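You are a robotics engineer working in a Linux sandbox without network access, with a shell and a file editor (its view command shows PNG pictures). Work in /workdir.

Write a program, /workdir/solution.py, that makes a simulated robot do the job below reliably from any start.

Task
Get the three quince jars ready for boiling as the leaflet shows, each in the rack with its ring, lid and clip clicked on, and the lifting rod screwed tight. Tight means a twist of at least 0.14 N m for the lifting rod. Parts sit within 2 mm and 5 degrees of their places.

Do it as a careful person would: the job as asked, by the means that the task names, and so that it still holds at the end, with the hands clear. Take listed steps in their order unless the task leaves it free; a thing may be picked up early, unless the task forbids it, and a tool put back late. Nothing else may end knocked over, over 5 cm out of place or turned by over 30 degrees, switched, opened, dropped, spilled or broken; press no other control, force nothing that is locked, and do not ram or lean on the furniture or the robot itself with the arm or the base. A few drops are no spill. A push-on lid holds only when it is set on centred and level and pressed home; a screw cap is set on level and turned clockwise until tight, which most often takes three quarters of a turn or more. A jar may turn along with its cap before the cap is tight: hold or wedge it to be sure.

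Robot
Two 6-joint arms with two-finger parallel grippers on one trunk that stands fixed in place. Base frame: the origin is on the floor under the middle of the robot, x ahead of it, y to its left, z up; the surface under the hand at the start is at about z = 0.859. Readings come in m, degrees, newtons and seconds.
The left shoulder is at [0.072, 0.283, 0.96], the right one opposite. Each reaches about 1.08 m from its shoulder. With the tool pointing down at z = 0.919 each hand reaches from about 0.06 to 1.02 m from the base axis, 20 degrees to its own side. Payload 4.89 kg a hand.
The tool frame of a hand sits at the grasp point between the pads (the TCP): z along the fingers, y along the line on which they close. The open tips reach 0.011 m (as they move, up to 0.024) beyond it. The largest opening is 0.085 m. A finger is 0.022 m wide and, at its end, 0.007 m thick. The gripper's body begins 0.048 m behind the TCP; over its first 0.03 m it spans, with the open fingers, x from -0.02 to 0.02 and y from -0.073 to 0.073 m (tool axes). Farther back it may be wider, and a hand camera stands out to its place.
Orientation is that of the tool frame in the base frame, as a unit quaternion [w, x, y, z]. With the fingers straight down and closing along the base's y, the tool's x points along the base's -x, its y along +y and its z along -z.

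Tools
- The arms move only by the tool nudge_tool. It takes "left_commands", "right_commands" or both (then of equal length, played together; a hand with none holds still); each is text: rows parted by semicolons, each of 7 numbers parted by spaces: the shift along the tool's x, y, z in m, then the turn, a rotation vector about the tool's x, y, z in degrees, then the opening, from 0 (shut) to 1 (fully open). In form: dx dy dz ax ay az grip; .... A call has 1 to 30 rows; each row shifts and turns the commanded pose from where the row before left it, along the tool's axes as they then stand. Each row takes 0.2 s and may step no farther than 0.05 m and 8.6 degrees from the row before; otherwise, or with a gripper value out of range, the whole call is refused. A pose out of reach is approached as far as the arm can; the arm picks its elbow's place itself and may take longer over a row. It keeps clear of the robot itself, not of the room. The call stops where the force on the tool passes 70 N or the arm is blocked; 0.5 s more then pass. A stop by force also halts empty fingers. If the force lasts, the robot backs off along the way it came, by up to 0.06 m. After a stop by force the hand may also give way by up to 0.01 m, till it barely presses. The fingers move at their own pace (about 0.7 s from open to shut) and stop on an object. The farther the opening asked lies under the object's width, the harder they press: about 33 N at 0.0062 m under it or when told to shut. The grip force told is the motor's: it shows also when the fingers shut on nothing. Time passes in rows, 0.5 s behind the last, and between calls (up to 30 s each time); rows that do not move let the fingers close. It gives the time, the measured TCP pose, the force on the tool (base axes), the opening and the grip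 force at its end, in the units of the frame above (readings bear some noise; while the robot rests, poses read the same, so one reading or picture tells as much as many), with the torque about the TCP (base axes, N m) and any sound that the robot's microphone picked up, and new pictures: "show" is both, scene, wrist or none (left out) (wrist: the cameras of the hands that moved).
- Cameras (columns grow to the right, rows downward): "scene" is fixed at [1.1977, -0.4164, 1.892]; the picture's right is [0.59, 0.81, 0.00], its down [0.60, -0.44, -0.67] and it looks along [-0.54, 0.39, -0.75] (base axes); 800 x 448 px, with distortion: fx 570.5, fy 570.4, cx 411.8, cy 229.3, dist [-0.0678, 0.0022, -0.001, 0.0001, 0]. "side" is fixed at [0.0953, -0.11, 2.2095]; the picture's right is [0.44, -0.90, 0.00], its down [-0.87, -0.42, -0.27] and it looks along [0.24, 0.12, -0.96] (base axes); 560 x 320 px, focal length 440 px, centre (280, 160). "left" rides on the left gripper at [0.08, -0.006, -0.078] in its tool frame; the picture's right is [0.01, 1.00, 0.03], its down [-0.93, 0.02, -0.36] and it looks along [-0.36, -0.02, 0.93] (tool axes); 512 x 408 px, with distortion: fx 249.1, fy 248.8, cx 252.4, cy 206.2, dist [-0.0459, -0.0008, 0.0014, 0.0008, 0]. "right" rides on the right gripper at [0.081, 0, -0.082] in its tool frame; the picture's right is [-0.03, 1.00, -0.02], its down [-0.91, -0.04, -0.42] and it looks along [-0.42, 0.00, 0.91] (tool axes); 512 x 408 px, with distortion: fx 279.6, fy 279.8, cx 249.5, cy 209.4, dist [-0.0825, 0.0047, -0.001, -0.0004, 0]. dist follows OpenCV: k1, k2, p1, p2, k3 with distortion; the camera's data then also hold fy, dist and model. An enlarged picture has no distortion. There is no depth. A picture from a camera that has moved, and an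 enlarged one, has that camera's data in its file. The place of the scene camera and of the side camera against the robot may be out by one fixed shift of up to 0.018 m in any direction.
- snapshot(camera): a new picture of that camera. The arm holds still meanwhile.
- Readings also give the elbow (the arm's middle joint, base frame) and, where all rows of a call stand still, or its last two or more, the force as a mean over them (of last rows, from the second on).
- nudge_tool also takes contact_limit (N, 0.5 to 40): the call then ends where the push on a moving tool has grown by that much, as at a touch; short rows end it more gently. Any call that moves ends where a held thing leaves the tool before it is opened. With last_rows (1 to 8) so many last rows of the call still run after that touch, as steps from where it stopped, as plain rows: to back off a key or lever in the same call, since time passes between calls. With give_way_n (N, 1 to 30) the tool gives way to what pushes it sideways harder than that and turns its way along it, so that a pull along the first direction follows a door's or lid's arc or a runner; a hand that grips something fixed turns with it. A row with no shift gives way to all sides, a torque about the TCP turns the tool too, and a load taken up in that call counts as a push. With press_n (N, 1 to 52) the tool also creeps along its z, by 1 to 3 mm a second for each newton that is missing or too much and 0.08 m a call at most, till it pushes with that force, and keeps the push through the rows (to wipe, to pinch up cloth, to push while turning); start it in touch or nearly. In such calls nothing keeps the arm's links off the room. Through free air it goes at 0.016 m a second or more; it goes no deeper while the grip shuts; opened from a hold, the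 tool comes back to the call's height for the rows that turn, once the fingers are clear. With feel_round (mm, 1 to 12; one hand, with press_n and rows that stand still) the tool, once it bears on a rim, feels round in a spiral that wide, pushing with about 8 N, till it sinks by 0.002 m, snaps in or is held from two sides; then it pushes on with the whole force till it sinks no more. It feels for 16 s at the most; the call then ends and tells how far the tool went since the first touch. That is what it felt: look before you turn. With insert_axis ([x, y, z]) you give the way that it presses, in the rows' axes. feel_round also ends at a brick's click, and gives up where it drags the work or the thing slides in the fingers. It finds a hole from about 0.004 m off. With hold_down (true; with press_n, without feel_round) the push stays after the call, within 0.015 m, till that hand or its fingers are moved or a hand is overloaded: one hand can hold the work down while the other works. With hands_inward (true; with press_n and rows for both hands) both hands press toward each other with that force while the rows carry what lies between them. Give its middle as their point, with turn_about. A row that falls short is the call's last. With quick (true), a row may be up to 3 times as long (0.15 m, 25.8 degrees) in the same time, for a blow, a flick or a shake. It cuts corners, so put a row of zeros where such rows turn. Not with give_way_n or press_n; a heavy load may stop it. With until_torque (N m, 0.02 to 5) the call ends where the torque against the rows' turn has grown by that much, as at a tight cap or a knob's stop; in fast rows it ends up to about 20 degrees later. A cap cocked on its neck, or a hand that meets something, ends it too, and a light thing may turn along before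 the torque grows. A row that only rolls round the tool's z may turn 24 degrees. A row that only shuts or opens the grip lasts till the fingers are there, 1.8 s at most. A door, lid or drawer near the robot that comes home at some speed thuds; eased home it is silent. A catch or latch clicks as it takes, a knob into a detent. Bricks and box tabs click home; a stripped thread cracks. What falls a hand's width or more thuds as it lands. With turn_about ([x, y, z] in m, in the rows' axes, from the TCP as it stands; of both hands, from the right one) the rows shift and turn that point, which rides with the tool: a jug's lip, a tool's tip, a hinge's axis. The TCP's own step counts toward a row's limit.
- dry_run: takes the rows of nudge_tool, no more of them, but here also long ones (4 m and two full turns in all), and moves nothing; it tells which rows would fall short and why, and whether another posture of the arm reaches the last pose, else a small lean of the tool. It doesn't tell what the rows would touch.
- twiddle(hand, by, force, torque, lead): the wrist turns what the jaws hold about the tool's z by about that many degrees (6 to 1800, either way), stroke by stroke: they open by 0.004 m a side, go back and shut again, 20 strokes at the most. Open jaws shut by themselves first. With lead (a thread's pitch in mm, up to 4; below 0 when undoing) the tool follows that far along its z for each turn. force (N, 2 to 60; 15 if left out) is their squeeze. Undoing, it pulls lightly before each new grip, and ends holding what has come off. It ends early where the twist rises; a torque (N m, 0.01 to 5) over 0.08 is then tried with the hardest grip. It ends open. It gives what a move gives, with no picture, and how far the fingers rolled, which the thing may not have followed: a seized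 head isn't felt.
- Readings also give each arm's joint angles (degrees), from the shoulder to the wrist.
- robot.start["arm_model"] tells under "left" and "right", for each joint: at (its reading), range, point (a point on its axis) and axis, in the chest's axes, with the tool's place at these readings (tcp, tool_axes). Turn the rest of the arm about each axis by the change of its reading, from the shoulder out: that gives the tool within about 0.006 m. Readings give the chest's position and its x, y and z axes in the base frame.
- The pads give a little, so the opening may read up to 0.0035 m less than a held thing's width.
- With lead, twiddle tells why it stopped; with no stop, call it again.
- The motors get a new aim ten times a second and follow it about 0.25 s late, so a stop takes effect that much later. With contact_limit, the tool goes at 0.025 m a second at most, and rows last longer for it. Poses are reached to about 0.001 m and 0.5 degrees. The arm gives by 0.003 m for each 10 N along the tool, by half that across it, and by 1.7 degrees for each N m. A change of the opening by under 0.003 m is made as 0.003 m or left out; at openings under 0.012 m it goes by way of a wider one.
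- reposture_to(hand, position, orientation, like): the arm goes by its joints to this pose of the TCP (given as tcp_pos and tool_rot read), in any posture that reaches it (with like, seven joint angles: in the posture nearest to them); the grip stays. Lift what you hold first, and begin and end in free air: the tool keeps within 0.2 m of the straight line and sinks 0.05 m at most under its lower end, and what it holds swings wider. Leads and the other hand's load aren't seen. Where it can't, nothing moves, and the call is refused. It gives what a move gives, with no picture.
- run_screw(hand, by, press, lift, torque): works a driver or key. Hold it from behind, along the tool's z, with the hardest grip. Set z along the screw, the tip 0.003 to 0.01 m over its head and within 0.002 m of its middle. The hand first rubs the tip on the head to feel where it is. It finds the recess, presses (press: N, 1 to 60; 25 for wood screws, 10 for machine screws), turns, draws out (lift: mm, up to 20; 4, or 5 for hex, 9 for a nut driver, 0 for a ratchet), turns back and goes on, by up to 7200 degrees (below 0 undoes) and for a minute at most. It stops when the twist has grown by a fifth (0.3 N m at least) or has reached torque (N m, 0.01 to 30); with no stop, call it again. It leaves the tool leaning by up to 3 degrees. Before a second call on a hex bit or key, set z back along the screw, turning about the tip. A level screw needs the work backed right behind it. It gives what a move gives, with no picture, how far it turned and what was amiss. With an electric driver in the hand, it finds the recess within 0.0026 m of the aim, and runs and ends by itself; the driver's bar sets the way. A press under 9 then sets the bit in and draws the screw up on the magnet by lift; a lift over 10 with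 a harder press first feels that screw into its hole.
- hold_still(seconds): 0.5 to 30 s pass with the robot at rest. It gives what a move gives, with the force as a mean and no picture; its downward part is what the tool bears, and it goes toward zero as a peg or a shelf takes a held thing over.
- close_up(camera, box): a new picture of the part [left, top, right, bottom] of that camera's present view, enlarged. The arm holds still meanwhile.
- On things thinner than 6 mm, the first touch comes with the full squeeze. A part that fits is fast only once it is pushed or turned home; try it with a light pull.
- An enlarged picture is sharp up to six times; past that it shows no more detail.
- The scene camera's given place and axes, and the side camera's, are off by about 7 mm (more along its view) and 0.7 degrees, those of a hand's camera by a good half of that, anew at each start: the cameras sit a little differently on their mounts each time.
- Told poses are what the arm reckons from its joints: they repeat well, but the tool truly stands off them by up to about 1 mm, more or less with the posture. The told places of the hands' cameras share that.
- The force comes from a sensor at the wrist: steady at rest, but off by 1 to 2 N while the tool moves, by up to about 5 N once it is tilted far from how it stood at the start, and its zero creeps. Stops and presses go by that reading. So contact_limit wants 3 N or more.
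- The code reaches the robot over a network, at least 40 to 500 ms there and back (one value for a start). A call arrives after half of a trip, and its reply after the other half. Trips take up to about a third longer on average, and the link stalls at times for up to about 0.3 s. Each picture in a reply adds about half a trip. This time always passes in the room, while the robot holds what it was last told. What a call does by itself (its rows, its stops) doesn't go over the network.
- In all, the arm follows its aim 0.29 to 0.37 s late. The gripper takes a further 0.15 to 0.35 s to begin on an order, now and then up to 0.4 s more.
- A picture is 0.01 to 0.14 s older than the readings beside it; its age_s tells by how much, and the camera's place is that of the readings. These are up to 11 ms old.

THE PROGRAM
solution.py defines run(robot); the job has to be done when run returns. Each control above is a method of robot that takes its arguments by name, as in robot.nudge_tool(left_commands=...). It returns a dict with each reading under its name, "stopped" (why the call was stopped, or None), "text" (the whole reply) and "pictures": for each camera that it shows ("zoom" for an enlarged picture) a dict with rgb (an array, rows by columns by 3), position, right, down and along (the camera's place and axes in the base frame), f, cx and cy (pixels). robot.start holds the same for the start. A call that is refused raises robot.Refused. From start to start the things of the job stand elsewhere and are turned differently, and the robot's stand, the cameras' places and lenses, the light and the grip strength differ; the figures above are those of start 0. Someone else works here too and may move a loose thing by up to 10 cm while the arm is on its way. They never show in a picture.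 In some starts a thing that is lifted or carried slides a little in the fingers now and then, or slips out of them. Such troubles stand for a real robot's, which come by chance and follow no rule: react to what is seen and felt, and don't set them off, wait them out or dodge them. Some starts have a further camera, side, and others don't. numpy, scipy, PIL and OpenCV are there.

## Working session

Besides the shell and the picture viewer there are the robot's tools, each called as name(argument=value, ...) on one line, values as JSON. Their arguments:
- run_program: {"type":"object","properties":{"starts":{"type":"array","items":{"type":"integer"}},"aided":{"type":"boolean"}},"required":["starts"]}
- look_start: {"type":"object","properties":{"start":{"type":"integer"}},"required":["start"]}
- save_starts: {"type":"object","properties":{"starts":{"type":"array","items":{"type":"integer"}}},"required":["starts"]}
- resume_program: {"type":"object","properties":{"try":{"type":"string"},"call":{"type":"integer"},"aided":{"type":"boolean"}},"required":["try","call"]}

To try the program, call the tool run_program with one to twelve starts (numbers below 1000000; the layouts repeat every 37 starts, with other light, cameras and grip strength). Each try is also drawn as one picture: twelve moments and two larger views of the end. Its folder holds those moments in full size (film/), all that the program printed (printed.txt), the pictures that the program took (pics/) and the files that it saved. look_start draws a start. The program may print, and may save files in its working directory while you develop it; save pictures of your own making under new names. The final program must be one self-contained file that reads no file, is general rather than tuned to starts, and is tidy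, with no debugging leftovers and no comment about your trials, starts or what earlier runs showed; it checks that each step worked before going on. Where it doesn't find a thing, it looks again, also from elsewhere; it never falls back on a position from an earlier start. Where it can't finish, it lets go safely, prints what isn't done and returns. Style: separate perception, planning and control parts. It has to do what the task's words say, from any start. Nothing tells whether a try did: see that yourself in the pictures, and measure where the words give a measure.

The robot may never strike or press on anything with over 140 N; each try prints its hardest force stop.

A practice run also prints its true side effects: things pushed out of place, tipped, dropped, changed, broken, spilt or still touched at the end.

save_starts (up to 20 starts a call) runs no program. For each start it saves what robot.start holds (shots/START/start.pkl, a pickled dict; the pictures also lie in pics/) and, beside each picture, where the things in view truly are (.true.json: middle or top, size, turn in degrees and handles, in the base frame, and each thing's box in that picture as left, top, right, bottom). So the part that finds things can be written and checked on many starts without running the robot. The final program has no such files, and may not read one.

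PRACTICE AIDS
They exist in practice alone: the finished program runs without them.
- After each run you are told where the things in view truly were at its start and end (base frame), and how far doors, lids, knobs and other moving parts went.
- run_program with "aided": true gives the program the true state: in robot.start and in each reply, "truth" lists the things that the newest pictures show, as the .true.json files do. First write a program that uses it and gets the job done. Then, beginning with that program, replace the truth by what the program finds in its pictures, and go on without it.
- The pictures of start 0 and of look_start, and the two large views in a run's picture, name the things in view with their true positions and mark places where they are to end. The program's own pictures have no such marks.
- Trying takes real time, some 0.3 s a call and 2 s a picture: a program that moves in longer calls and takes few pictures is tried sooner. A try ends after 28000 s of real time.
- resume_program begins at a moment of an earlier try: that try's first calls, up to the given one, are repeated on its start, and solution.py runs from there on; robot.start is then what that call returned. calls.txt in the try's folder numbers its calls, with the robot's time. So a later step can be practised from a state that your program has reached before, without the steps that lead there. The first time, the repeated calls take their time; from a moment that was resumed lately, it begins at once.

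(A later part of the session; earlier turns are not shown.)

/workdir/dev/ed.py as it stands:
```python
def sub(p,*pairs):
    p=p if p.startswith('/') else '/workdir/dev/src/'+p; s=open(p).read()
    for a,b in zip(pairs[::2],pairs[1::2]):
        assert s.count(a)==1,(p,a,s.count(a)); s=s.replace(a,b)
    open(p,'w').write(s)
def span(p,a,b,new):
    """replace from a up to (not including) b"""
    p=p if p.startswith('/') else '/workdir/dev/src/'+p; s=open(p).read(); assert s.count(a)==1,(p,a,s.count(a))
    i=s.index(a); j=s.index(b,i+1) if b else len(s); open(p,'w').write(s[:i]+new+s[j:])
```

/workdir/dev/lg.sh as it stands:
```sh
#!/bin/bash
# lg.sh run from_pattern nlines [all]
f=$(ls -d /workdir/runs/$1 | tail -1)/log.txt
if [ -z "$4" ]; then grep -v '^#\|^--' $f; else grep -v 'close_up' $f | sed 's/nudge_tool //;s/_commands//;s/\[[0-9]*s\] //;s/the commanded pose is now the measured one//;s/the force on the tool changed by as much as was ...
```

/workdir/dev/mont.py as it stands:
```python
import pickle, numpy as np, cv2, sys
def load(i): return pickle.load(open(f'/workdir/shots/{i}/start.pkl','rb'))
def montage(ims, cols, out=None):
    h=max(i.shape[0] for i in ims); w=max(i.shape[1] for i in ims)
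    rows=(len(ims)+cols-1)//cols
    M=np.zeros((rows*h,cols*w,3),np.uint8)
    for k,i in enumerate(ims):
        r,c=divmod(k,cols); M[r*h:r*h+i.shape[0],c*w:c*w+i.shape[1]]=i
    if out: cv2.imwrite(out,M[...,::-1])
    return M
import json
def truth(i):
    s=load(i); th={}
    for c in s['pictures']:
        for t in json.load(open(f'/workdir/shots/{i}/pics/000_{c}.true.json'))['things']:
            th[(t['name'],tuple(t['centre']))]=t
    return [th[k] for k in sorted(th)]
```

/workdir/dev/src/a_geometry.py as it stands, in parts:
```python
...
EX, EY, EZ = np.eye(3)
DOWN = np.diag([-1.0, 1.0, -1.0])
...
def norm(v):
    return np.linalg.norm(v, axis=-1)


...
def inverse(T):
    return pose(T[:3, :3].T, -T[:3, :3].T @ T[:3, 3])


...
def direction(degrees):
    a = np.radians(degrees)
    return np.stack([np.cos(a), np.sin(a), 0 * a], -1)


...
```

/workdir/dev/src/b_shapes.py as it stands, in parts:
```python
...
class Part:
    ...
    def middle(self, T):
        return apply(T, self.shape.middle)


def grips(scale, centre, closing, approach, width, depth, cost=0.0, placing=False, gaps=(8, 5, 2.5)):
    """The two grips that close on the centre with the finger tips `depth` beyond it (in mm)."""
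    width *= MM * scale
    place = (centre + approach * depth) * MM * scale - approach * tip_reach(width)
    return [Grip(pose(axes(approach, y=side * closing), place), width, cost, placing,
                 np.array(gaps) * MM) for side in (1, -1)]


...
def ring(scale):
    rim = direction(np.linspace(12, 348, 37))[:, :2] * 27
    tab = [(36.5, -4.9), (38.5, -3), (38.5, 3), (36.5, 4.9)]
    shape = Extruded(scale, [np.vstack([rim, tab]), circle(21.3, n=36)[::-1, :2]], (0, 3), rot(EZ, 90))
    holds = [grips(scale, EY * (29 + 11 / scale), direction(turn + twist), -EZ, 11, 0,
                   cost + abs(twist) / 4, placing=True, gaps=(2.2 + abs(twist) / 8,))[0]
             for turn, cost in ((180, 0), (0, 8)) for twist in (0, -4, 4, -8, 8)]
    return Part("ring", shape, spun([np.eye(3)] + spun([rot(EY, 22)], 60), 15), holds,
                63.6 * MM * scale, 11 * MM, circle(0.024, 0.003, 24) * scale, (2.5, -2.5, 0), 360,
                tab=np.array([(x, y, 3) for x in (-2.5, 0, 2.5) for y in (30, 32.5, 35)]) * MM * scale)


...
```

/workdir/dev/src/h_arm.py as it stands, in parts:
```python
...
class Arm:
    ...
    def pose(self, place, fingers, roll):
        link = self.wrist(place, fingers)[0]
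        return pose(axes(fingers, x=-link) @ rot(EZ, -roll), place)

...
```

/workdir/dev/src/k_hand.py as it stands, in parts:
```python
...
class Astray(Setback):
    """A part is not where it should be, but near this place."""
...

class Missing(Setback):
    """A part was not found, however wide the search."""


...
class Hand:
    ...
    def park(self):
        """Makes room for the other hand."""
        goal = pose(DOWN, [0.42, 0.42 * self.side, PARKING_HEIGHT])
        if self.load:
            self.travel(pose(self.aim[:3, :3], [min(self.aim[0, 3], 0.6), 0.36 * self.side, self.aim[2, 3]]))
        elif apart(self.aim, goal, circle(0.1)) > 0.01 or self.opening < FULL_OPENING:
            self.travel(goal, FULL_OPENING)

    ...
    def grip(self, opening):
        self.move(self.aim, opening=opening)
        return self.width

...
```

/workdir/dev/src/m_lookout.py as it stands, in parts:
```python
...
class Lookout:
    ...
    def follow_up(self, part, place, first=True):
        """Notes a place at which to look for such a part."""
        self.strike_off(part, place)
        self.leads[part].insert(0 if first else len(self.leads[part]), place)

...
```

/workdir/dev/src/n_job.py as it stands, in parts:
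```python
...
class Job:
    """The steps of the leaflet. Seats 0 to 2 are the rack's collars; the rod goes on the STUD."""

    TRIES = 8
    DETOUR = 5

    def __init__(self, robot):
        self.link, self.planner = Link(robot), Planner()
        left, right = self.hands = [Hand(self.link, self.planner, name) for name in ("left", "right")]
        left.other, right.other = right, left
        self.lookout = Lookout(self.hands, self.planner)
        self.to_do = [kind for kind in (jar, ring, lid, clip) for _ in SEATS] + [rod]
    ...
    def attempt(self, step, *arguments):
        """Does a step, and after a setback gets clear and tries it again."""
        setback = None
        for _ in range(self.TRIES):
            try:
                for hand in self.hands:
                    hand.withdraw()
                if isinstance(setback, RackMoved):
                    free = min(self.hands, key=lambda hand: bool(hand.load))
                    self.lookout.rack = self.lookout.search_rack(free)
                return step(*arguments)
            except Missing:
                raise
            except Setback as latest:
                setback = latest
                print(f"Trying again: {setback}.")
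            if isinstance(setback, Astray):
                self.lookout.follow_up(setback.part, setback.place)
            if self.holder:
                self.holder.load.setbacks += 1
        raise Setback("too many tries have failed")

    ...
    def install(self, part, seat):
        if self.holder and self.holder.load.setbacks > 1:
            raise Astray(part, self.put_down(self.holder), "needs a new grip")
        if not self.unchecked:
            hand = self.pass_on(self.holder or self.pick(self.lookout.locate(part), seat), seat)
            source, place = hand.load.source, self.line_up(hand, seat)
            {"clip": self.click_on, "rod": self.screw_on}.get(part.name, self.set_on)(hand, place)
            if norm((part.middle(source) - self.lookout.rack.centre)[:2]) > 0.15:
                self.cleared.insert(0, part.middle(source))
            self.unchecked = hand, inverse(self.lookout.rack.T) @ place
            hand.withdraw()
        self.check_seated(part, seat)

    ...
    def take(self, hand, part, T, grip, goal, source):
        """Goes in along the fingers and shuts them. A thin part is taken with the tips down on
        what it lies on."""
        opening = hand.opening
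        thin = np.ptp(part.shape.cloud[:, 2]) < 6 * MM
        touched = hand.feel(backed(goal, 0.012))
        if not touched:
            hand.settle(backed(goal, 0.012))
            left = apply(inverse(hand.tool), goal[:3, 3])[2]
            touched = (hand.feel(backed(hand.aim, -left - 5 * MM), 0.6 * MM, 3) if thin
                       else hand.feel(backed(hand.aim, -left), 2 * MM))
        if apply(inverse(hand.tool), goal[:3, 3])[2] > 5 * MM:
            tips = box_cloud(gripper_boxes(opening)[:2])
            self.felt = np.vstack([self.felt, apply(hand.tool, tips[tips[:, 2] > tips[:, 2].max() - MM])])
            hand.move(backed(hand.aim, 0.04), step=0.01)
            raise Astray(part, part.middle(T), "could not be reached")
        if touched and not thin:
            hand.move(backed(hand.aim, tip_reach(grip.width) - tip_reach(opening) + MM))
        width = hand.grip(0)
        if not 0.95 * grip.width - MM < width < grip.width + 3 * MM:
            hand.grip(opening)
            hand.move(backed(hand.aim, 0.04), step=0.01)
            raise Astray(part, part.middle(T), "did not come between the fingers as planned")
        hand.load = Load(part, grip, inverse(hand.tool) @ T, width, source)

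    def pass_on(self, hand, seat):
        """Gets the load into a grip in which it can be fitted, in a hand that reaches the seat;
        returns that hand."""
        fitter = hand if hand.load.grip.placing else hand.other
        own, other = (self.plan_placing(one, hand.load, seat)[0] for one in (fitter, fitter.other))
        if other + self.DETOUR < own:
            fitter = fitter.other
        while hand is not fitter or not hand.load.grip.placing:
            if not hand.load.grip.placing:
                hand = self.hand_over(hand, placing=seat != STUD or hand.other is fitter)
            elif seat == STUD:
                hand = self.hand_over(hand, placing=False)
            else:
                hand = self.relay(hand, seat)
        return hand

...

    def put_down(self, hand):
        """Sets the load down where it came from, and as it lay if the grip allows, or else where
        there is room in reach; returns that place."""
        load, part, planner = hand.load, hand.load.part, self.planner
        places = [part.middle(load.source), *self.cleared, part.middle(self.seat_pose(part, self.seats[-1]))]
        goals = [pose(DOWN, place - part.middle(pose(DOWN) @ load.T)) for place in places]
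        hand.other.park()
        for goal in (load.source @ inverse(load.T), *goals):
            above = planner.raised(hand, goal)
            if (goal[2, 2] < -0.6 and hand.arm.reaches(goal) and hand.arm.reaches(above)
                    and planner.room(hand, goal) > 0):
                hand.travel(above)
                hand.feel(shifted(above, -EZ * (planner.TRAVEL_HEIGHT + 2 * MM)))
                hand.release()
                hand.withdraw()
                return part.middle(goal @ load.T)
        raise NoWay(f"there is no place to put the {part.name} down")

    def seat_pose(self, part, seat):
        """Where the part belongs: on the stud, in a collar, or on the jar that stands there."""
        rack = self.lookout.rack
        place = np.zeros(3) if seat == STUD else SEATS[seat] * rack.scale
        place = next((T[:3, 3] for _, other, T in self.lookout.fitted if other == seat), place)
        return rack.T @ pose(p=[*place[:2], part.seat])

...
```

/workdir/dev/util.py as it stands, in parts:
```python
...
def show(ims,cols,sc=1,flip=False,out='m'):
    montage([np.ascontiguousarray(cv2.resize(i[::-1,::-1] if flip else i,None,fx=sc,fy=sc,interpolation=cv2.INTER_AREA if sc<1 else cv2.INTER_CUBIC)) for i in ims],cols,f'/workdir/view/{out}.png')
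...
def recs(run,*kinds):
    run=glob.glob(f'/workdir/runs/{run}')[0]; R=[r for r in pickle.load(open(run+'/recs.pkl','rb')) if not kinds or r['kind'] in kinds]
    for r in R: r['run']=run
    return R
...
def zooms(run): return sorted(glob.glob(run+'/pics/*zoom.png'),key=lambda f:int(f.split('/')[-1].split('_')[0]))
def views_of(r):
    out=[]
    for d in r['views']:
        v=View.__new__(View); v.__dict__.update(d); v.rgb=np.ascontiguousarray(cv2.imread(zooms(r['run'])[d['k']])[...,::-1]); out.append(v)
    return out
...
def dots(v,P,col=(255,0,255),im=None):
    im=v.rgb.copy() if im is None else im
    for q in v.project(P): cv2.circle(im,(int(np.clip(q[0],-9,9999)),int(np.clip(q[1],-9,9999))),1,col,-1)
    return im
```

run_program(starts=[30,32,11,1,19,18,41,44], aided=true)

```text
start 30: the program ran to its end; ended at 1750 s after 874 calls; force stops 0; side effects: none; picture: runs/027_start30/film.png
truly, at the start (base frame, m): bottling rack middle [0.733, 0.046, 0.87], turned 15.0 degrees; bottling jar middle [0.566, 0.345, 0.902], turned 65.0 degrees; rubber ring middle [0.767, -0.123, 0.876], turned -1.0 degrees; glass lid middle [0.627, -0.112, 0.874], turned 107.0 degrees; bottling jar middle [0.678, 0.465, 0.902], turned 175.0 degrees; rubber ring middle [0.774, -0.212, 0.876], turned -169.0 degrees; glass lid middle [0.649, -0.244, 0.874], turned -55.0 degrees; bottling jar middle [0.673, 0.353, 0.902], turned 82.0 degrees; rubber ring middle [0.775, -0.304, 0.876], turned -178.0 degrees; glass lid middle [0.663, -0.308, 0.874], turned -107.0 degrees; spring clip middle [0.804, 0.359, 0.869], turned 129.0 degrees; spring clip middle [0.547, 0.255, 0.873], turned -122.0 degrees; spring clip middle [0.828, 0.196, 0.861], turned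 -5.0 degrees; lifting rod middle [0.579, 0.45, 0.873], turned -143.0 degrees; bottling rack right board middle [0.703, -0.214, 0.865], turned -90.0 degrees; bottling rack left board middle [0.651, 0.341, 0.876], turned -89.0 degrees
truly, at the end (base frame, m): bottling rack middle [0.733, 0.046, 0.87], turned 15.0 degrees; bottling jar middle [0.785, 0.031, 0.898], turned 45.0 degrees; rubber ring middle [0.783, 0.037, 0.926], turned 103.0 degrees; glass lid middle [0.786, 0.031, 0.934], turned 111.0 degrees; bottling jar middle [0.695, 0.009, 0.898], turned 141.0 degrees; rubber ring middle [0.694, 0.015, 0.926], turned 106.0 degrees; glass lid middle [0.719, 0.098, 0.934], turned -11.0 degrees; bottling jar middle [0.72, 0.098, 0.898], turned 66.0 degrees; rubber ring middle [0.719, 0.104, 0.926], turned 106.0 degrees; glass lid middle [0.695, 0.009, 0.934], turned -82.0 degrees; spring clip middle [0.695, 0.009, 0.934], turned 15.0 degrees; spring clip middle [0.72, 0.098, 0.934], turned 14.0 degrees; spring clip middle [0.785, 0.031, 0.934], turned 15.0 degrees; lifting rod middle [0.733, 0.046, 0.944], turned 132.0 degrees; bottling rack left board middle [0.651, 0.341, 0.876], turned -89.0 degrees
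All three jars are closed in the rack, and the lifting rod is tight.

start 32: the program ran to its end; ended at 763 s after 445 calls; force stops 0; side effects: none; picture: runs/027_start32/film.png
truly, at the start (base frame, m): bottling rack middle [0.683, -0.018, 0.867], turned -82.0 degrees; bottling jar middle [0.55, 0.347, 0.899], turned -80.0 degrees; rubber ring middle [0.762, -0.182, 0.875], turned 7.0 degrees; glass lid middle [0.568, -0.222, 0.872], turned -110.0 degrees; bottling jar middle [0.563, 0.193, 0.899], turned -41.0 degrees; rubber ring middle [0.764, -0.272, 0.875], turned 180.0 degrees; glass lid middle [0.688, -0.284, 0.872], turned -124.0 degrees; bottling jar middle [0.755, 0.402, 0.899], turned -70.0 degrees; rubber ring middle [0.764, -0.358, 0.875], turned 4.0 degrees; glass lid middle [0.686, -0.357, 0.872], turned 70.0 degrees; spring clip middle [0.808, 0.233, 0.87], turned 134.0 degrees; spring clip middle [0.714, 0.272, 0.87], turned -41.0 degrees; spring clip middle [0.836, 0.147, 0.859], turned 25.0 degrees; lifting rod middle [0.761, 0.15, 0.933], turned 9.0 degrees; bottling rack left board middle [0.673, 0.262, 0.873], turned -79.0 degrees; bottling rack right board middle [0.699, -0.272, 0.863], turned -89.0 degrees
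truly, at the end (base frame, m): bottling rack middle [0.683, -0.018, 0.867], turned -82.0 degrees; bottling jar middle [0.651, 0.024, 0.895], turned -117.0 degrees; rubber ring middle [0.762, -0.182, 0.875], turned 7.0 degrees; glass lid middle [0.568, -0.222, 0.872], turned -110.0 degrees; bottling jar middle [0.663, -0.068, 0.895], turned -39.0 degrees; rubber ring middle [0.803, -0.225, 0.867], turned 151.0 degrees; glass lid middle [0.688, -0.284, 0.872], turned -124.0 degrees; bottling jar middle [0.736, -0.011, 0.895], turned -107.0 degrees; rubber ring middle [0.764, -0.358, 0.875], turned 4.0 degrees; glass lid middle [0.686, -0.357, 0.872], turned 70.0 degrees; spring clip middle [0.808, 0.233, 0.87], turned 134.0 degrees; spring clip middle [0.714, 0.272, 0.87], turned -41.0 degrees; spring clip middle [0.836, 0.147, 0.859], turned 25.0 degrees; lifting rod middle [0.761, 0.15, 0.933], turned 9.0 degrees
Trying again: the ring slipped out of the fingers.
Trying again: the ring could not be reached.
Trying again: the ring could not be reached.
Trying again: the ring could not be reached.
Trying again: the ring could not be reached.
Trying again: the ring could not be reached.
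Trying again: the ring could not be reached.
Trying again: the ring could not be reached.
Giving up: too many tries have failed.
Not fitted: ring, ring, ring, lid, lid, lid, clip, clip, clip, rod

start 11: the program ran to its end; ended at 1665 s after 808 calls; force stops 0; side effects: none; picture: runs/027_start11/film.png
truly, at the start (base frame, m): bottling rack middle [0.729, -0.001, 0.866], turned -87.0 degrees; bottling jar middle [0.633, 0.363, 0.899], turned -43.0 degrees; rubber ring middle [0.759, -0.17, 0.872], turned 13.0 degrees; glass lid middle [0.646, -0.151, 0.87], turned -13.0 degrees; bottling jar middle [0.728, 0.404, 0.899], turned 14.0 degrees; rubber ring middle [0.76, -0.262, 0.872], turned 165.0 degrees; glass lid middle [0.627, -0.299, 0.87], turned -65.0 degrees; bottling jar middle [0.791, 0.09, 0.882], turned 8.0 degrees; rubber ring middle [0.75, -0.359, 0.872], turned 180.0 degrees; glass lid middle [0.604, -0.375, 0.87], turned -94.0 degrees; spring clip middle [0.735, 0.284, 0.869], turned 66.0 degrees; spring clip middle [0.843, 0.372, 0.869], turned 84.0 degrees; spring clip middle [0.85, 0.148, 0.869], turned -69.0 degrees; lifting rod middle [0.643, 0.175, 0.869], turned -92.0 degrees; bottling rack right board middle [0.688, -0.258, 0.861], turned -93.0 degrees; bottling rack left board middle [0.723, 0.277, 0.872], turned -101.0 degrees
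truly, at the end (base frame, m): bottling rack middle [0.729, -0.001, 0.866], turned -87.0 degrees; bottling jar middle [0.704, -0.05, 0.895], turned -56.0 degrees; rubber ring middle [0.791, 0.0, 0.924], turned -5.0 degrees; glass lid middle [0.785, 0.001, 0.932], turned -15.0 degrees; bottling jar middle [0.785, 0.001, 0.895], turned -9.0 degrees; rubber ring middle [0.706, 0.046, 0.924], turned 3.0 degrees; glass lid middle [0.705, -0.05, 0.932], turned -45.0 degrees; bottling jar middle [0.7, 0.046, 0.895], turned 124.0 degrees; rubber ring middle [0.711, -0.05, 0.924], turned 4.0 degrees; glass lid middle [0.7, 0.045, 0.932], turned -51.0 degrees; spring clip middle [0.704, -0.05, 0.932], turned 93.0 degrees; spring clip middle [0.785, 0.001, 0.932], turned 93.0 degrees; spring clip middle [0.7, 0.046, 0.932], turned 93.0 degrees; lifting rod middle [0.729, -0.001, 0.943], turned -165.0 degrees
All three jars are closed in the rack, and the lifting rod is tight.

start 1: the program ran to its end; ended at 1589 s after 800 calls; force stops 0; side effects: none; picture: runs/027_start1/film.png
truly, at the start (base frame, m): bottling rack middle [0.562, -0.021, 0.882], turned 114.0 degrees; bottling jar middle [0.526, 0.246, 0.914], turned -36.0 degrees; rubber ring middle [0.584, -0.201, 0.889], turned 176.0 degrees; glass lid middle [0.384, -0.139, 0.882], turned 103.0 degrees; bottling jar middle [0.689, 0.335, 0.914], turned -114.0 degrees; rubber ring middle [0.57, -0.284, 0.889], turned -9.0 degrees; glass lid middle [0.428, -0.243, 0.886], turned 104.0 degrees; bottling jar middle [0.585, 0.323, 0.914], turned 99.0 degrees; rubber ring middle [0.556, -0.37, 0.889], turned 175.0 degrees; glass lid middle [0.375, -0.367, 0.886], turned -80.0 degrees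; spring clip middle [0.427, 0.362, 0.885], turned -28.0 degrees; spring clip middle [0.466, 0.238, 0.885], turned 119.0 degrees; spring clip middle [0.695, 0.213, 0.885], turned -94.0 degrees; lifting rod middle [0.406, 0.178, 0.886], turned 176.0 degrees; bottling rack right board middle [0.508, -0.277, 0.878], turned -97.0 degrees; bottling rack left board middle [0.554, 0.257, 0.888], turned -93.0 degrees
truly, at the end (base frame, m): bottling rack middle [0.562, -0.021, 0.882], turned 114.0 degrees; bottling jar middle [0.605, -0.052, 0.91], turned -66.0 degrees; rubber ring middle [0.562, 0.03, 0.937], turned -157.0 degrees; glass lid middle [0.514, -0.042, 0.945], turned 178.0 degrees; bottling jar middle [0.514, -0.042, 0.91], turned -119.0 degrees; rubber ring middle [0.509, -0.045, 0.937], turned -157.0 degrees; glass lid middle [0.567, 0.032, 0.945], turned 132.0 degrees; bottling jar middle [0.568, 0.032, 0.91], turned 73.0 degrees; rubber ring middle [0.6, -0.054, 0.937], turned -155.0 degrees; glass lid middle [0.605, -0.052, 0.945], turned -42.0 degrees; spring clip middle [0.514, -0.042, 0.945], turned 114.0 degrees; spring clip middle [0.568, 0.032, 0.945], turned 114.0 degrees; spring clip middle [0.605, -0.052, 0.945], turned -66.0 degrees; lifting rod middle [0.562, -0.021, 0.955], turned 158.0 degrees; bottling rack right board middle [0.508, -0.276, 0.878], turned -97.0 degrees; bottling rack left board middle [0.554, 0.257, 0.888], turned -93.0 degrees
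All three jars are closed in the rack, and the lifting rod is tight.

start 19: the program ran to its end; ended at 1904 s after 929 calls; force stops 1, the hardest at 70 N; side effects: none; picture: runs/027_start19/film.png
truly, at the start (base frame, m): bottling rack middle [0.49, -0.056, 0.877], turned 10.0 degrees; bottling jar middle [0.371, 0.286, 0.898], turned -147.0 degrees; rubber ring middle [0.548, -0.227, 0.883], turned 166.0 degrees; glass lid middle [0.433, -0.45, 0.881], turned 27.0 degrees; bottling jar middle [0.524, 0.329, 0.909], turned 126.0 degrees; rubber ring middle [0.535, -0.318, 0.883], turned 175.0 degrees; glass lid middle [0.326, -0.381, 0.881], turned 2.0 degrees; bottling jar middle [0.675, 0.238, 0.909], turned -150.0 degrees; rubber ring middle [0.529, -0.412, 0.883], turned -4.0 degrees; glass lid middle [0.402, -0.31, 0.881], turned 163.0 degrees; spring clip middle [0.45, 0.199, 0.88], turned 161.0 degrees; spring clip middle [0.571, 0.205, 0.88], turned -29.0 degrees; spring clip middle [0.588, 0.293, 0.88], turned -73.0 degrees; lifting rod middle [0.375, 0.188, 0.88], turned 145.0 degrees; hazelnut cup middle [0.648, -0.516, 0.9], turned -123.0 degrees; bottling rack right board middle [0.473, -0.314, 0.872], turned -94.0 degrees
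truly, at the end (base frame, m): bottling rack middle [0.49, -0.056, 0.877], turned 10.0 degrees; bottling jar middle [0.449, -0.09, 0.906], turned 177.0 degrees; rubber ring middle [0.48, 0.002, 0.933], turned 100.0 degrees; glass lid middle [0.481, -0.003, 0.942], turned 87.0 degrees; bottling jar middle [0.541, -0.075, 0.906], turned 90.0 degrees; rubber ring middle [0.448, -0.084, 0.933], turned 99.0 degrees; glass lid middle [0.449, -0.09, 0.942], turned 42.0 degrees; bottling jar middle [0.481, -0.003, 0.906], turned 180.0 degrees; rubber ring middle [0.54, -0.069, 0.933], turned 99.0 degrees; glass lid middle [0.541, -0.075, 0.942], turned -178.0 degrees; spring clip middle [0.481, -0.003, 0.941], turned 10.0 degrees; spring clip middle [0.541, -0.075, 0.941], turned 10.0 degrees; spring clip middle [0.449, -0.09, 0.941], turned 9.0 degrees; lifting rod middle [0.49, -0.056, 0.952], turned -116.0 degrees; bottling rack right board middle [0.473, -0.314, 0.872], turned -94.0 degrees; hazelnut cup middle [0.648, -0.516, 0.9], turned -123.0 degrees
Trying again: the clip did not come between the fingers as planned.
Trying again: the clip did not come between the fingers as planned.
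Trying again: the clip could not be reached.
Trying again: there is no room to grip the clip.
Trying again: the clip could not be reached.
All three jars are closed in the rack, and the lifting rod is tight.

start 18: the program ran to its end; ended at 1851 s after 966 calls; force stops 0; side effects: none; picture: runs/027_start18/film.png
truly, at the start (base frame, m): bottling rack middle [0.569, 0.092, 0.877], turned -87.0 degrees; bottling jar middle [0.511, 0.488, 0.909], turned 20.0 degrees; rubber ring middle [0.618, -0.095, 0.884], turned -23.0 degrees; glass lid middle [0.521, -0.077, 0.882], turned -152.0 degrees; bottling jar middle [0.543, 0.22, 0.898], turned -70.0 degrees; rubber ring middle [0.615, -0.178, 0.884], turned -20.0 degrees; glass lid middle [0.436, -0.24, 0.882], turned 156.0 degrees; bottling jar middle [0.765, 0.305, 0.888], turned 86.0 degrees; rubber ring middle [0.613, -0.264, 0.884], turned -15.0 degrees; glass lid middle [0.5, -0.287, 0.882], turned 10.0 degrees; spring clip middle [0.409, 0.232, 0.868], turned 174.0 degrees; spring clip middle [0.583, 0.371, 0.88], turned 122.0 degrees; spring clip middle [0.653, 0.476, 0.88], turned 43.0 degrees; lifting rod middle [0.444, 0.434, 0.886], turned -83.0 degrees; bottling rack right board middle [0.552, -0.18, 0.873], turned -91.0 degrees; bottling rack left board middle [0.557, 0.377, 0.883], turned -97.0 degrees
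truly, at the end (base frame, m): bottling rack middle [0.569, 0.092, 0.877], turned -87.0 degrees; bottling jar middle [0.54, 0.136, 0.906], turned -27.0 degrees; rubber ring middle [0.546, 0.136, 0.934], turned 2.0 degrees; glass lid middle [0.546, 0.043, 0.942], turned -139.0 degrees; bottling jar middle [0.623, 0.095, 0.906], turned -27.0 degrees; rubber ring middle [0.629, 0.095, 0.934], turned 4.0 degrees; glass lid middle [0.54, 0.136, 0.942], turned -172.0 degrees; bottling jar middle [0.546, 0.043, 0.906], turned 129.0 degrees; rubber ring middle [0.551, 0.044, 0.934], turned 3.0 degrees; glass lid middle [0.623, 0.095, 0.942], turned 23.0 degrees; spring clip middle [0.546, 0.043, 0.942], turned 93.0 degrees; spring clip middle [0.54, 0.136, 0.942], turned 93.0 degrees; spring clip middle [0.623, 0.095, 0.942], turned 93.0 degrees; lifting rod middle [0.569, 0.092, 0.952], turned -113.0 degrees; bottling rack left board middle [0.557, 0.377, 0.883], turned -97.0 degrees; bottling rack right board middle [0.553, -0.179, 0.873], turned -91.0 degrees
All three jars are closed in the rack, and the lifting rod is tight.

start 41: the program ran to its end; ended at 1507 s after 787 calls; force stops 0; side effects: none; picture: runs/027_start41/film.png
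truly, at the start (base frame, m): bottling rack middle [0.62, -0.051, 0.874], turned -108.0 degrees; bottling jar middle [0.591, 0.307, 0.906], turned -15.0 degrees; rubber ring middle [0.695, -0.248, 0.882], turned 161.0 degrees; glass lid middle [0.614, -0.199, 0.879], turned -144.0 degrees; bottling jar middle [0.669, 0.289, 0.906], turned 50.0 degrees; rubber ring middle [0.692, -0.342, 0.882], turned 11.0 degrees; glass lid middle [0.564, -0.365, 0.879], turned -125.0 degrees; bottling jar middle [0.595, 0.191, 0.906], turned -70.0 degrees; rubber ring middle [0.688, -0.431, 0.882], turned 177.0 degrees; glass lid middle [0.493, -0.421, 0.879], turned 82.0 degrees; spring clip middle [0.724, 0.271, 0.877], turned -100.0 degrees; spring clip middle [0.692, 0.197, 0.877], turned -74.0 degrees; spring clip middle [0.792, 0.237, 0.877], turned -89.0 degrees; lifting rod middle [0.55, 0.134, 0.877], turned 90.0 degrees; bottling rack right board middle [0.626, -0.335, 0.871], turned -93.0 degrees; bottling rack leaflet middle [0.9, -0.24, 0.993], turned -96.0 degrees
truly, at the end (base frame, m): bottling rack middle [0.62, -0.051, 0.874], turned -109.0 degrees; bottling jar middle [0.581, -0.085, 0.902], turned 11.0 degrees; rubber ring middle [0.676, -0.07, 0.929], turned -17.0 degrees; glass lid middle [0.609, 0.001, 0.937], turned -132.0 degrees; bottling jar middle [0.671, -0.068, 0.902], turned 96.0 degrees; rubber ring middle [0.615, -0.001, 0.929], turned -17.0 degrees; glass lid middle [0.581, -0.085, 0.937], turned -90.0 degrees; bottling jar middle [0.609, 0.001, 0.902], turned -44.0 degrees; rubber ring middle [0.586, -0.088, 0.929], turned -19.0 degrees; glass lid middle [0.67, -0.068, 0.937], turned 87.0 degrees; spring clip middle [0.609, 0.001, 0.937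], turned 71.0 degrees; spring clip middle [0.671, -0.068, 0.937], turned 71.0 degrees; spring clip middle [0.581, -0.085, 0.937], turned 71.0 degrees; lifting rod middle [0.62, -0.051, 0.948], turned -79.0 degrees; bottling rack right board middle [0.626, -0.335, 0.871], turned -93.0 degrees
truly, parts that move: fondue fork drawer slides from 0 (shut) to 361 (open) mm: 0 at the start, 0 to 0 on the way, 0 at the end; linen drawer slides from 0 (shut) to 361 (open) mm: 0 at the start, 0 to 0 on the way, 0 at the end
All three jars are closed in the rack, and the lifting rod is tight.

start 44: the program ran to its end; ended at 1857 s after 824 calls; force stops 0; side effects: none; picture: runs/027_start44/film.png
truly, at the start (base frame, m): bottling rack middle [0.59, 0.076, 0.879], turned 129.0 degrees; bottling jar middle [0.498, 0.39, 0.912], turned 151.0 degrees; rubber ring middle [0.662, -0.093, 0.884], turned -34.0 degrees; glass lid middle [0.512, -0.071, 0.882], turned -38.0 degrees; bottling jar middle [0.604, 0.395, 0.912], turned -59.0 degrees; rubber ring middle [0.662, -0.187, 0.884], turned 169.0 degrees; glass lid middle [0.546, -0.254, 0.882], turned 20.0 degrees; bottling jar middle [0.608, 0.471, 0.912], turned 89.0 degrees; rubber ring middle [0.659, -0.278, 0.884], turned 179.0 degrees; glass lid middle [0.471, -0.212, 0.882], turned -72.0 degrees; spring clip middle [0.799, 0.288, 0.87], turned 102.0 degrees; spring clip middle [0.46, 0.32, 0.882], turned 74.0 degrees; spring clip middle [0.626, 0.326, 0.882], turned -11.0 degrees; lifting rod middle [0.54, 0.272, 0.882], turned -30.0 degrees; bottling rack right board middle [0.593, -0.18, 0.873], turned -92.0 degrees; bottling rack left board middle [0.607, 0.36, 0.885], turned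 -101.0 degrees
truly, at the end (base frame, m): bottling rack middle [0.59, 0.076, 0.879], turned 129.0 degrees; bottling jar middle [0.582, 0.132, 0.908], turned -180.0 degrees; rubber ring middle [0.578, 0.128, 0.937], turned -141.0 degrees; glass lid middle [0.643, 0.056, 0.946], turned -37.0 degrees; bottling jar middle [0.547, 0.04, 0.908], turned -100.0 degrees; rubber ring middle [0.638, 0.052, 0.937], turned -141.0 degrees; glass lid middle [0.548, 0.04, 0.946], turned 54.0 degrees; bottling jar middle [0.643, 0.056, 0.908], turned 53.0 degrees; rubber ring middle [0.543, 0.036, 0.937], turned -140.0 degrees; glass lid middle [0.581, 0.132, 0.946], turned -19.0 degrees; spring clip middle [0.582, 0.132, 0.945], turned 129.0 degrees; spring clip middle [0.547, 0.04, 0.945], turned -51.0 degrees; spring clip middle [0.643, 0.056, 0.945], turned -51.0 degrees; lifting rod middle [0.59, 0.076, 0.956], turned -150.0 degrees; bottling rack left board middle [0.607, 0.36, 0.885], turned -101.0 degrees
Trying again: the rod could not be reached.
All three jars are closed in the rack, and the lifting rod is tight.
```

```bash
cd /workdir && cp -r dev/src dev/old/src027; W=150 dev/lg.sh 027_start32 '== ring' 14; grep -B4 -m1 'slipped' runs/027_start32/log.txt | sed 's/nudge_tool //;s/_commands//;s/, /,/g' | cut -c1-190;  grep -B4 -m1 'not be reached' runs/027_start32/log.txt | sed 's/nudge_tool //;s/_commands//;s/, /,/g' | cut -c1-190; python3 - <<'E'
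import sys; sys.path.insert(0,'/workdir/dev')
from util import *
R=[r for r in recs('027_start32','sighting') if r['part']=='ring']; r=R[1]; V=views_of(r); print(r['n'],len(V))
show([dots(v,r['obstacles'][r['obstacles'][:,2]>r['table']+.014],(255,255,0)) if i==1 else v.rgb for i,v in enumerate(V)][1:],4,.6,True)
E
```

```text
== ring 0 call 300 cpu 56
== inspect right ring [0.7632,-0.272,0.8761]
== seen ring score 0.83 [0.74,0.72,0.77,0.73,0.81] col 1.00 tilt 1 yaw 90 ERR [-0.9,-0.2,-0.1] true tilt 0 yaw 180
== grip cost 2.0 placing True w 10 open 17 lean 0 roll 170 room 3.5
== confirm [0.7,-0.5,0.0]
!! SETBACK the ring slipped out of the fingers
== ring 0 call 322 cpu 65
== inspect right ring [0.7663,-0.2252,0.9797]
== seen ring score 0.85 [0.83,0.78,0.81,0.64,0.82] col 1.00 tilt 1 yaw 61 ERR [-0.6,-0.1,-0.2] true tilt 180 yaw 151
== grip cost 0.0 placing True w 10 open 15 lean 0 roll 145 room -3.5
== confirm [-0.4,-0.8,0.0]
!! SETBACK the ring could not be reached
== ring 0 call 340 cpu 68
== inspect right ring [0.802,-0.2259,0.8668]
-- placing right 0.2566 0
-- placing left 0.2658 0
-- placing right 0.2566 0
#322 [506s] t=492.9 {'right': 28} p=[0.7432,-0.2007,1.0023] F=[-0.2,0.3,-0.2] M=[-0.07,-0.03,0.0] w=0.0 ff=24.3 STOP: stopped in row 9 (right hand): the held thing left the tool; the command
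!! SETBACK the ring slipped out of the fingers
#336 [531s] t=524.9 {'right': 3,'contact_limit': 4} p=[0.7727,-0.2093,0.9007] F=[0.4,0.6,0.2] M=[-0.1,0.06,0.01] w=0.0152 ff=0.0
#337 [532s] t=525.8 {'right': 1} p=[0.7734,-0.2098,0.9009] F=[0.4,0.5,0.1] M=[-0.1,0.06,0.0] w=0.0152 ff=0.0
#338 [533s] t=527.0 {'right': 17,'contact_limit': 3} p=[0.7734,-0.2096,0.9] F=[-0.6,0.8,1.2] M=[-0.11,-0.02,-0.01] w=0.0152 ff=0.1 STOP: stopped in row 2 (right hand): the force on the tool 
#339 [534s] t=528.5 {'right': 4} p=[0.7733,-0.2094,0.9398] F=[0.2,0.9,-0.2] M=[-0.15,0.03,-0.01] w=0.0152 ff=0.1
!! SETBACK the ring could not be reached
332 5
```

View /workdir/view/m.png

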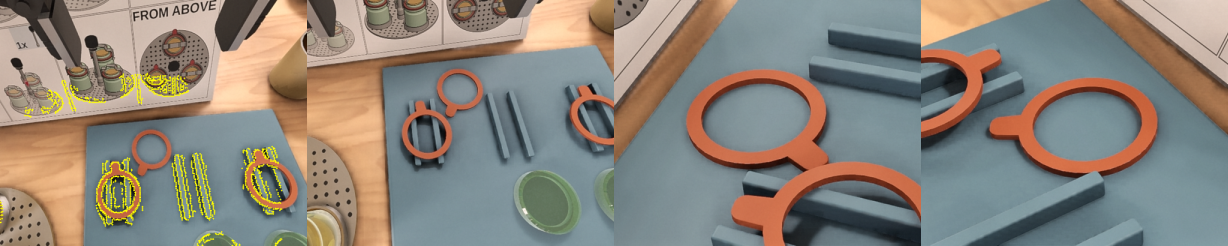

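```bash
cd /workdir && cat > dev/t_slip.py <<'E'
import re,glob,sys
import numpy as np
for f in sorted(sum((glob.glob(f'runs/{g}/log.txt') for g in sys.argv[1:]),[]),key=lambda f:(int(f.split('/')[1][9:]),f)):
    out=[]; last=''; grip=None; z0=None
    for l in open(f):
        m=re.match(r'== (jar|ring|lid|clip|rod) \d',l)
        if m: part=m[1]
        if l.startswith('== grip'): grip=re.search(r'cost (\S+)',l)[1]; z0=None
        if l.startswith('#') and ' p=' in l:
            last=l; z=eval(re.search(r'p=(\[.*?\])',l)[1])[2]; t=float(re.search(r' t=(\S+)',l)[1])
            if z0 is None and float(re.search(r'ff=(\S+)',l)[1])>8: z0,t0=z,t; w0=re.search(r' w=(\S+) ff=(\S+)',l).groups(); M=re.search(r'M=\[.*, (.*?)\]',l)[1]
        m=re.match(r'== held.* d (\[.*?\]) (\[.*?\])',l)
        if m:
            d,r=eval(m[1]),eval(m[2])
            if np.linalg.norm(d)>3.5 or abs(r[1])>7: out.append(f'{part[:3]}~{np.linalg.norm(d):.0f}')
        if 'slipped out' in l: out.append(f'{part.upper()}(g{grip} dz{(z-z0)*1000:.0f} dt{t-t0:.1f} w{w0[0]} M{M})')
        if 'no longer' in l: out.append('moved')
    if out: print(f.split('/')[1][9:]+'.'+f[6:8],*out[:6],end=' | ')
E
python3 dev/t_slip.py '01[6-9]_*' '02[01267]_*'
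```

```text
0.16 LID(g0.8 dz43 dt1.7 w0.0519 M-0.03) LID(g0.8 dz67 dt1.9 w0.0528 M0.0) lid~8 lid~2 lid~2 lid~14 | 1.20 rin~4 rin~7 rin~5 | 1.21 rod~4 rod~4 | 1.27 rin~6 | 2.16 lid~7 | 2.17 RING(g0.0 dz106 dt2.4 w0.0109 M0.02) | 3.20 jar~4 LID(g0.0 dz112 dt2.2 w0.054 M0.03) lid~4 cli~12 cli~5 cli~4 | 4.22 RING(g0.0 dz86 dt23.8 w0.0108 M0.01) | 5.21 moved CLIP(g1.6 dz134 dt6.5 w0.0579 M0.03) | 6.20 CLIP(g2.5 dz113 dt2.2 w0.0029 M0.01) | 7.21 rin~5 | 8.20 moved | 9.21 moved | 10.21 moved rod~14 rod~13 rod~12 rod~12 | 11.21 moved | 13.22 moved | 14.22 jar~4 rod~12 rod~4 rod~17 | 15.17 moved | 16.22 cli~5 | 17.22 lid~3 | 18.22 moved | 19.22 rin~4 RING(g0.0 dz112 dt2.3 w0.009 M0.25) lid~4 lid~8 lid~6 | 19.27 rin~4 | 20.26 jar~7 cli~5 | 21.26 jar~6 rin~4 lid~7 | 22.26 RING(g0.0 dz92 dt1.8 w0.0115 M-0.01) RING(g0.0 dz87 dt1.8 w0.0115 M-0.03) | 23.26 moved | 25.20 rin~4 | 27.20 jar~10 LID(g0.0 dz113 dt2.1 w0.0532 M0.0) CLIP(g1.5 dz126 dt2.5 w0.062 M-0.01) moved | 29.16 jar~6 | 29.17 JAR(g0.0 dz113 dt2.3 w0.0531 M0.0) jar~7 moved cli~4 rod~6 | 31.26 jar~5 jar~5 cli~10 | 32.26 rin~4 | 32.27 RING(g2.0 dz105 dt4.6 w0.0108 M0.01) | 33.18 moved | 34.26 JAR(g0.0 dz115 dt2.6 w0.0524 M-0.01) rin~4 cli~4 cli~4 | 35.26 rin~4 cli~5 rod~4 rod~4 | 36.26 RING(g0.0 dz87 dt1.9 w0.0115 M0.04) LID(g0.0 dz81 dt2.0 w0.0538 M0.05) cli~4 | 41.27 cli~5 cli~4 | 44.27 lid~3 cli~6 | 
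```

```bash
cd /workdir && python3 - <<'E'
import sys; sys.path.insert(0,'dev')
from ed import *
sub('b_shapes.py','''for twist in (0, -4, 4, -8, 8)]
''','''for twist in (0, -4, 4, -8, 8)]
    for outward in direction(np.arange(135, 406, 15)):
        holds += grips(scale, outward * 23, outward, -EZ, 6.5, 0, 11, gaps=(5, 3))
''')
span('n_job.py','    def put_down(','            above = planner.raised','''    def put_down(self, hand):
        """Sets the load down where there is room in reach, if possible just as an earlier such
        part or else this one has lain; returns that place."""
        load, part, planner = hand.load, hand.load.part, self.planner
        sources = [(part, load.source), (part, self.seat_pose(part, self.seats[-1]))]
        sources = sorted([*self.cleared, sources[0]], key=lambda entry: entry[0] is not part) + sources[1:]
        goals = []
        for other, T in sources:
            if other is part:
                goals.append(T @ inverse(load.T))
            goals.append(pose(DOWN, other.middle(T) - part.middle(pose(DOWN) @ load.T)))
        hand.other.park()
        for goal in goals:
''')
sub('n_job.py','self.cleared.insert(0, part.middle(source))','self.cleared.append((part, source))','TRIES = 8','TRIES = 12',
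'''        fitter = hand if hand.load.grip.placing else hand.other
''','''        if hand.load.part.name == "ring" and not hand.load.grip.placing:
            raise Astray(hand.load.part, self.put_down(hand), "has to be taken by its tab")
        fitter = hand if hand.load.grip.placing else hand.other
''','self.lookout.follow_up(setback.part, setback.place)','self.lookout.follow_up(setback.part, setback.place, first=not isinstance(setback, Awkward))',
'raise Astray(part, part.middle(T), "could not be reached")','raise Awkward(part, part.middle(T), "could not be reached")',
'raise Astray(part, part.middle(T), "did not come','raise Awkward(part, part.middle(T), "did not come')
sub('k_hand.py','class Missing(','''class Awkward(Astray):
    """A part is hard to get at, so others of its kind had better go first."""


class Missing(''')
E
W=150 dev/lg.sh 027_start19 '== clip' 120 | grep -v 'inspect\|confirm' | awk '/SETBACK/{f=1} {a[NR]=$0} f&&!p{for(i=NR-3;i<NR;i++)print a[i];p=1} f' | head -32; grep -B3 -A3 -m1 'passed\|70 N' runs/027_start19/log.txt | sed 's/nudge_tool //;s/_commands//;s/, /,/g' | cut -c1-290
```

```text
== clip 1 call 615 cpu 161
== seen clip score 0.71 [0.65,0.58,0.56,0.78,0.76] col 1.00 tilt 90 yaw 161 ERR [0.5,-0.9,-0.0] true tilt 90 yaw 161
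== grip cost 3.8 placing False w 3 open 11 lean 0 roll 84 room 2.0
!! SETBACK the clip did not come between the fingers as planned
== clip 1 call 640 cpu 165
== seen clip score 0.71 [0.64,0.62,0.56,0.77,0.74] col 1.00 tilt 90 yaw 164 ERR [0.1,-0.7,0.2] true tilt 90 yaw 164
== grip cost 3.8 placing False w 3 open 11 lean 0 roll 87 room 1.1
!! SETBACK the clip did not come between the fingers as planned
== clip 1 call 663 cpu 169
== seen clip score 0.71 [0.62,0.6,0.55,0.78,0.75] col 1.00 tilt 90 yaw 165 ERR [0.4,-0.4,0.2] true tilt 90 yaw 165
== grip cost 2.2 placing False w 60 open 76 lean 0 roll 88 room 1.6
!! SETBACK the clip could not be reached
== clip 1 call 680 cpu 172
== seen clip score 0.70 [0.63,0.59,0.53,0.78,0.75] col 1.00 tilt 90 yaw 165 ERR [0.4,-0.4,-0.1] true tilt 90 yaw 165
!! SETBACK there is no room to grip the clip
== clip 1 call 691 cpu 176
== seen clip score 0.71 [0.62,0.56,0.62,0.76,0.74] col 1.00 tilt 90 yaw -72 ERR [0.2,-0.2,0.1] true tilt 90 yaw -72
== grip cost 1.6 placing False w 60 open 76 lean 0 roll 17 room 12.5
== handover [0.4897,0.1441,1.027] [0.0,-0.7078,-0.7064] True
== held score 0.76 [0.66,0.7,0.73,0.72] d [-0.2,0.2,0.0] [-0.1,0.2,-0.3] tilt 45 yaw 0 ERR [-0.1,0.7,-0.2] true tilt 45 yaw 0
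== held score 0.73 [0.61,0.73] d [0.3,-0.3,0.4] [-0.3,0.2,0.1] tilt 1 yaw 9 ERR [-0.1,-0.1,-0.6] true tilt 1 yaw 9
== held score 0.81 [0.74,0.76] d [-0.4,-0.1,-0.1] [-0.2,0.0,-0.1] tilt 0 yaw 10 ERR [0.2,-0.3,-0.9] true tilt 0 yaw 10
== lowered,high by 1.4
== clip 0 call 748 cpu 193
== seen clip score 0.24 [0.22,0.26,0.3,0.12,0.23] col 1.00 tilt 93 yaw 20 ERR [-0.8,0.3,16.4] true tilt 0 yaw 9
== seen clip score 0.30 [0.26,0.32,0.33,0.18,0.31] col 1.00 tilt 75 yaw 41 ERR [6.4,-6.5,-21.1] true tilt 0 yaw 9
== seen clip score 0.20 [0.2,0.15,0.31,0.13,0.15] col 1.00 tilt 141 yaw 76 ERR [-41.3,-25.9,-60.4] true tilt 0 yaw 10
== nothing there
== seen clip score 0.26 [0.33,0.22,0.31,0.18,0.18] col 1.00 tilt 86 yaw -58 ERR [-10.3,-1.9,-11.4] true tilt 0 yaw 10
== seen clip score 0.23 [0.23,0.2,0.26,0.16,0.22] col 1.00 tilt 79 yaw 54 ERR [-37.1,30.7,-71.9] true tilt 0 yaw 10
== seen clip score 0.33 [0.27,0.33,0.36,0.26,0.29] col 1.00 tilt 82 yaw 66 ERR [-56.0,67.4,-2.5] true tilt 0 yaw 10
== nothing there
#657 [1254s] t=1144.0 {'left': 1} p=[0.4229,0.1967,0.9162] F=[0.7,-1.4,1.2] M=[0.24,0.08,0.0] w=0.0117 ff=0.0
#658 [1255s] t=1146.0 {'left': 6,'contact_limit': 4} p=[0.4232,0.197,0.9075] F=[-0.9,1.2,0.2] M=[0.03,-0.14,0.0] w=0.0117 ff=0.5 STOP: stopped in row 6 (left hand): the force on the tool changed by as much as was asked; the commanded pose now lies on the row's line,as far along as the tool
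#659 [1257s] t=1147.1 {'left': 1} p=[0.423,0.197,0.9087] F=[-0.4,0.1,0.8] M=[0.01,-0.08,0.0] w=0.0117 ff=0.1
#660 [1258s] t=1148.3 {'left': 1} p=[0.4231,0.1969,0.9095] F=[-0.9,-0.8,3.1] M=[0.16,-0.06,0.0] w=0.0 ff=31.1 STOP: stopped in row 1 (left hand): the force on the tool passed its limit at 70 N (the readings are from after the stop); the commanded pose is now the measured one
#661 [1260s] t=1149.7 {'left': 1} p=[0.423,0.1969,0.9091] F=[0.1,0.1,2.7] M=[0.07,0.08,0.0] w=0.0109 ff=0.2
#662 [1261s] t=1151.5 {'left': 5} p=[0.4227,0.1967,0.949] F=[0.6,-0.3,0.6] M=[0.09,0.08,0.0] w=0.0109 ff=0.1
!! SETBACK the clip did not come between the fingers as planned
```

```bash
cd /workdir && grep -A6 '^#63[3] ' runs/027_start19/log.txt | sed 's/nudge_tool //;s/_commands//;s/, /,/g' | cut -c1-170; W=150 dev/lg.sh 027_start19 '== clip 2' 30 | grep 'grip\|SETB\|score 0.[5-9]'; python3 - <<'E'
import sys; sys.path.insert(0,'/workdir/dev')
from util import *
R=[r for r in recs('027_start19','sighting') if r['part']=='clip']; r=R[0]; V=views_of(r); print(r['n'],len(V),r['table'],r['true']['centre'])
Z=zooms(r['run']); k=V[-1].k
show([dots(v,r['obstacles'][r['obstacles'][:,2]>r['table']+.014],(255,255,0)) if i==1 else v.rgb for i,v in enumerate(V) if i in(1,3,4)]+[cv2.imread(Z[k+1])[...,::-1]],4,.6,True)
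E
```

```text
#633 [1217s] t=1100.3 {'left': 1} p=[0.4214,0.1976,0.9165] F=[1.3,0.1,0.5] M=[0.0,0.16,0.0] w=0.0117 ff=0.1
#634 [1218s] t=1101.3 {'left': 1} p=[0.4214,0.1974,0.9165] F=[0.2,0.4,1.0] M=[-0.04,0.01,0.0] w=0.0117 ff=0.1
#635 [1220s] t=1103.4 {'left': 6,'contact_limit': 4} p=[0.4214,0.198,0.9074] F=[0.6,-0.3,0.9] M=[0.27,0.07,0.0] w=0.0117 ff=0.6 STOP: stopped in row 6 (left hand): the fo
#636 [1221s] t=1104.4 {'left': 1} p=[0.4215,0.1978,0.9085] F=[0.6,-1.3,0.3] M=[0.23,0.06,0.0] w=0.0117 ff=0.1
#637 [1222s] t=1105.9 {'left': 1} p=[0.4214,0.1978,0.9094] F=[-0.9,-0.8,2.7] M=[0.19,0.01,-0.01] w=0.0 ff=27.7
#638 [1224s] t=1107.8 {'left': 1} p=[0.4216,0.1968,0.9086] F=[0.6,-0.7,0.0] M=[0.13,0.07,0.0] w=0.0109 ff=0.0
#639 [1225s] t=1109.4 {'left': 4} p=[0.4213,0.1971,0.9489] F=[-0.7,-0.4,0.7] M=[0.08,-0.12,-0.02] w=0.0109 ff=0.1
== seen clip score 0.72 [0.65,0.59,0.65,0.77,0.72] col 1.00 tilt 90 yaw -29 ERR [0.5,-0.5,0.1] true tilt 90 yaw -29
== grip cost 3.1 placing False w 3 open 17 lean 0 roll 68 room 7.7
== held score 0.78 [0.74,0.65,0.71,0.78] d [0.1,-0.6,0.1] [-0.4,-0.2,1.8] tilt 45 yaw -2 ERR [0.2,0.2,0.1] true tilt 45 yaw -2
== held score 0.81 [0.78,0.74] d [-0.1,-0.1,0.5] [0.1,0.2,-0.1] tilt 1 yaw 10 ERR [-0.3,0.8,-1.4] true tilt 1 yaw 10
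== held score 0.83 [0.78,0.78] d [0.1,-0.1,-0.5] [0.1,0.0,-0.1] tilt 0 yaw 10 ERR [-0.5,-0.1,-0.3] true tilt 1 yaw 10
== seen clip score 0.71 [0.65,0.58,0.56,0.78,0.76] col 1.00 tilt 90 yaw 161 ERR [0.5,-0.9,-0.0] true tilt 90 yaw 161
== grip cost 3.8 placing False w 3 open 11 lean 0 roll 84 room 2.0
!! SETBACK the clip did not come between the fingers as planned
== seen clip score 0.71 [0.64,0.62,0.56,0.77,0.74] col 1.00 tilt 90 yaw 164 ERR [0.1,-0.7,0.2] true tilt 90 yaw 164
== grip cost 3.8 placing False w 3 open 11 lean 0 roll 87 room 1.1
!! SETBACK the clip did not come between the fingers as planned
== seen clip score 0.71 [0.62,0.6,0.55,0.78,0.75] col 1.00 tilt 90 yaw 165 ERR [0.4,-0.4,0.2] true tilt 90 yaw 165
== grip cost 2.2 placing False w 60 open 76 lean 0 roll 88 room 1.6
!! SETBACK the clip could not be reached
569 5 0.8627622080990224 [0.571, 0.205, 0.88]
```

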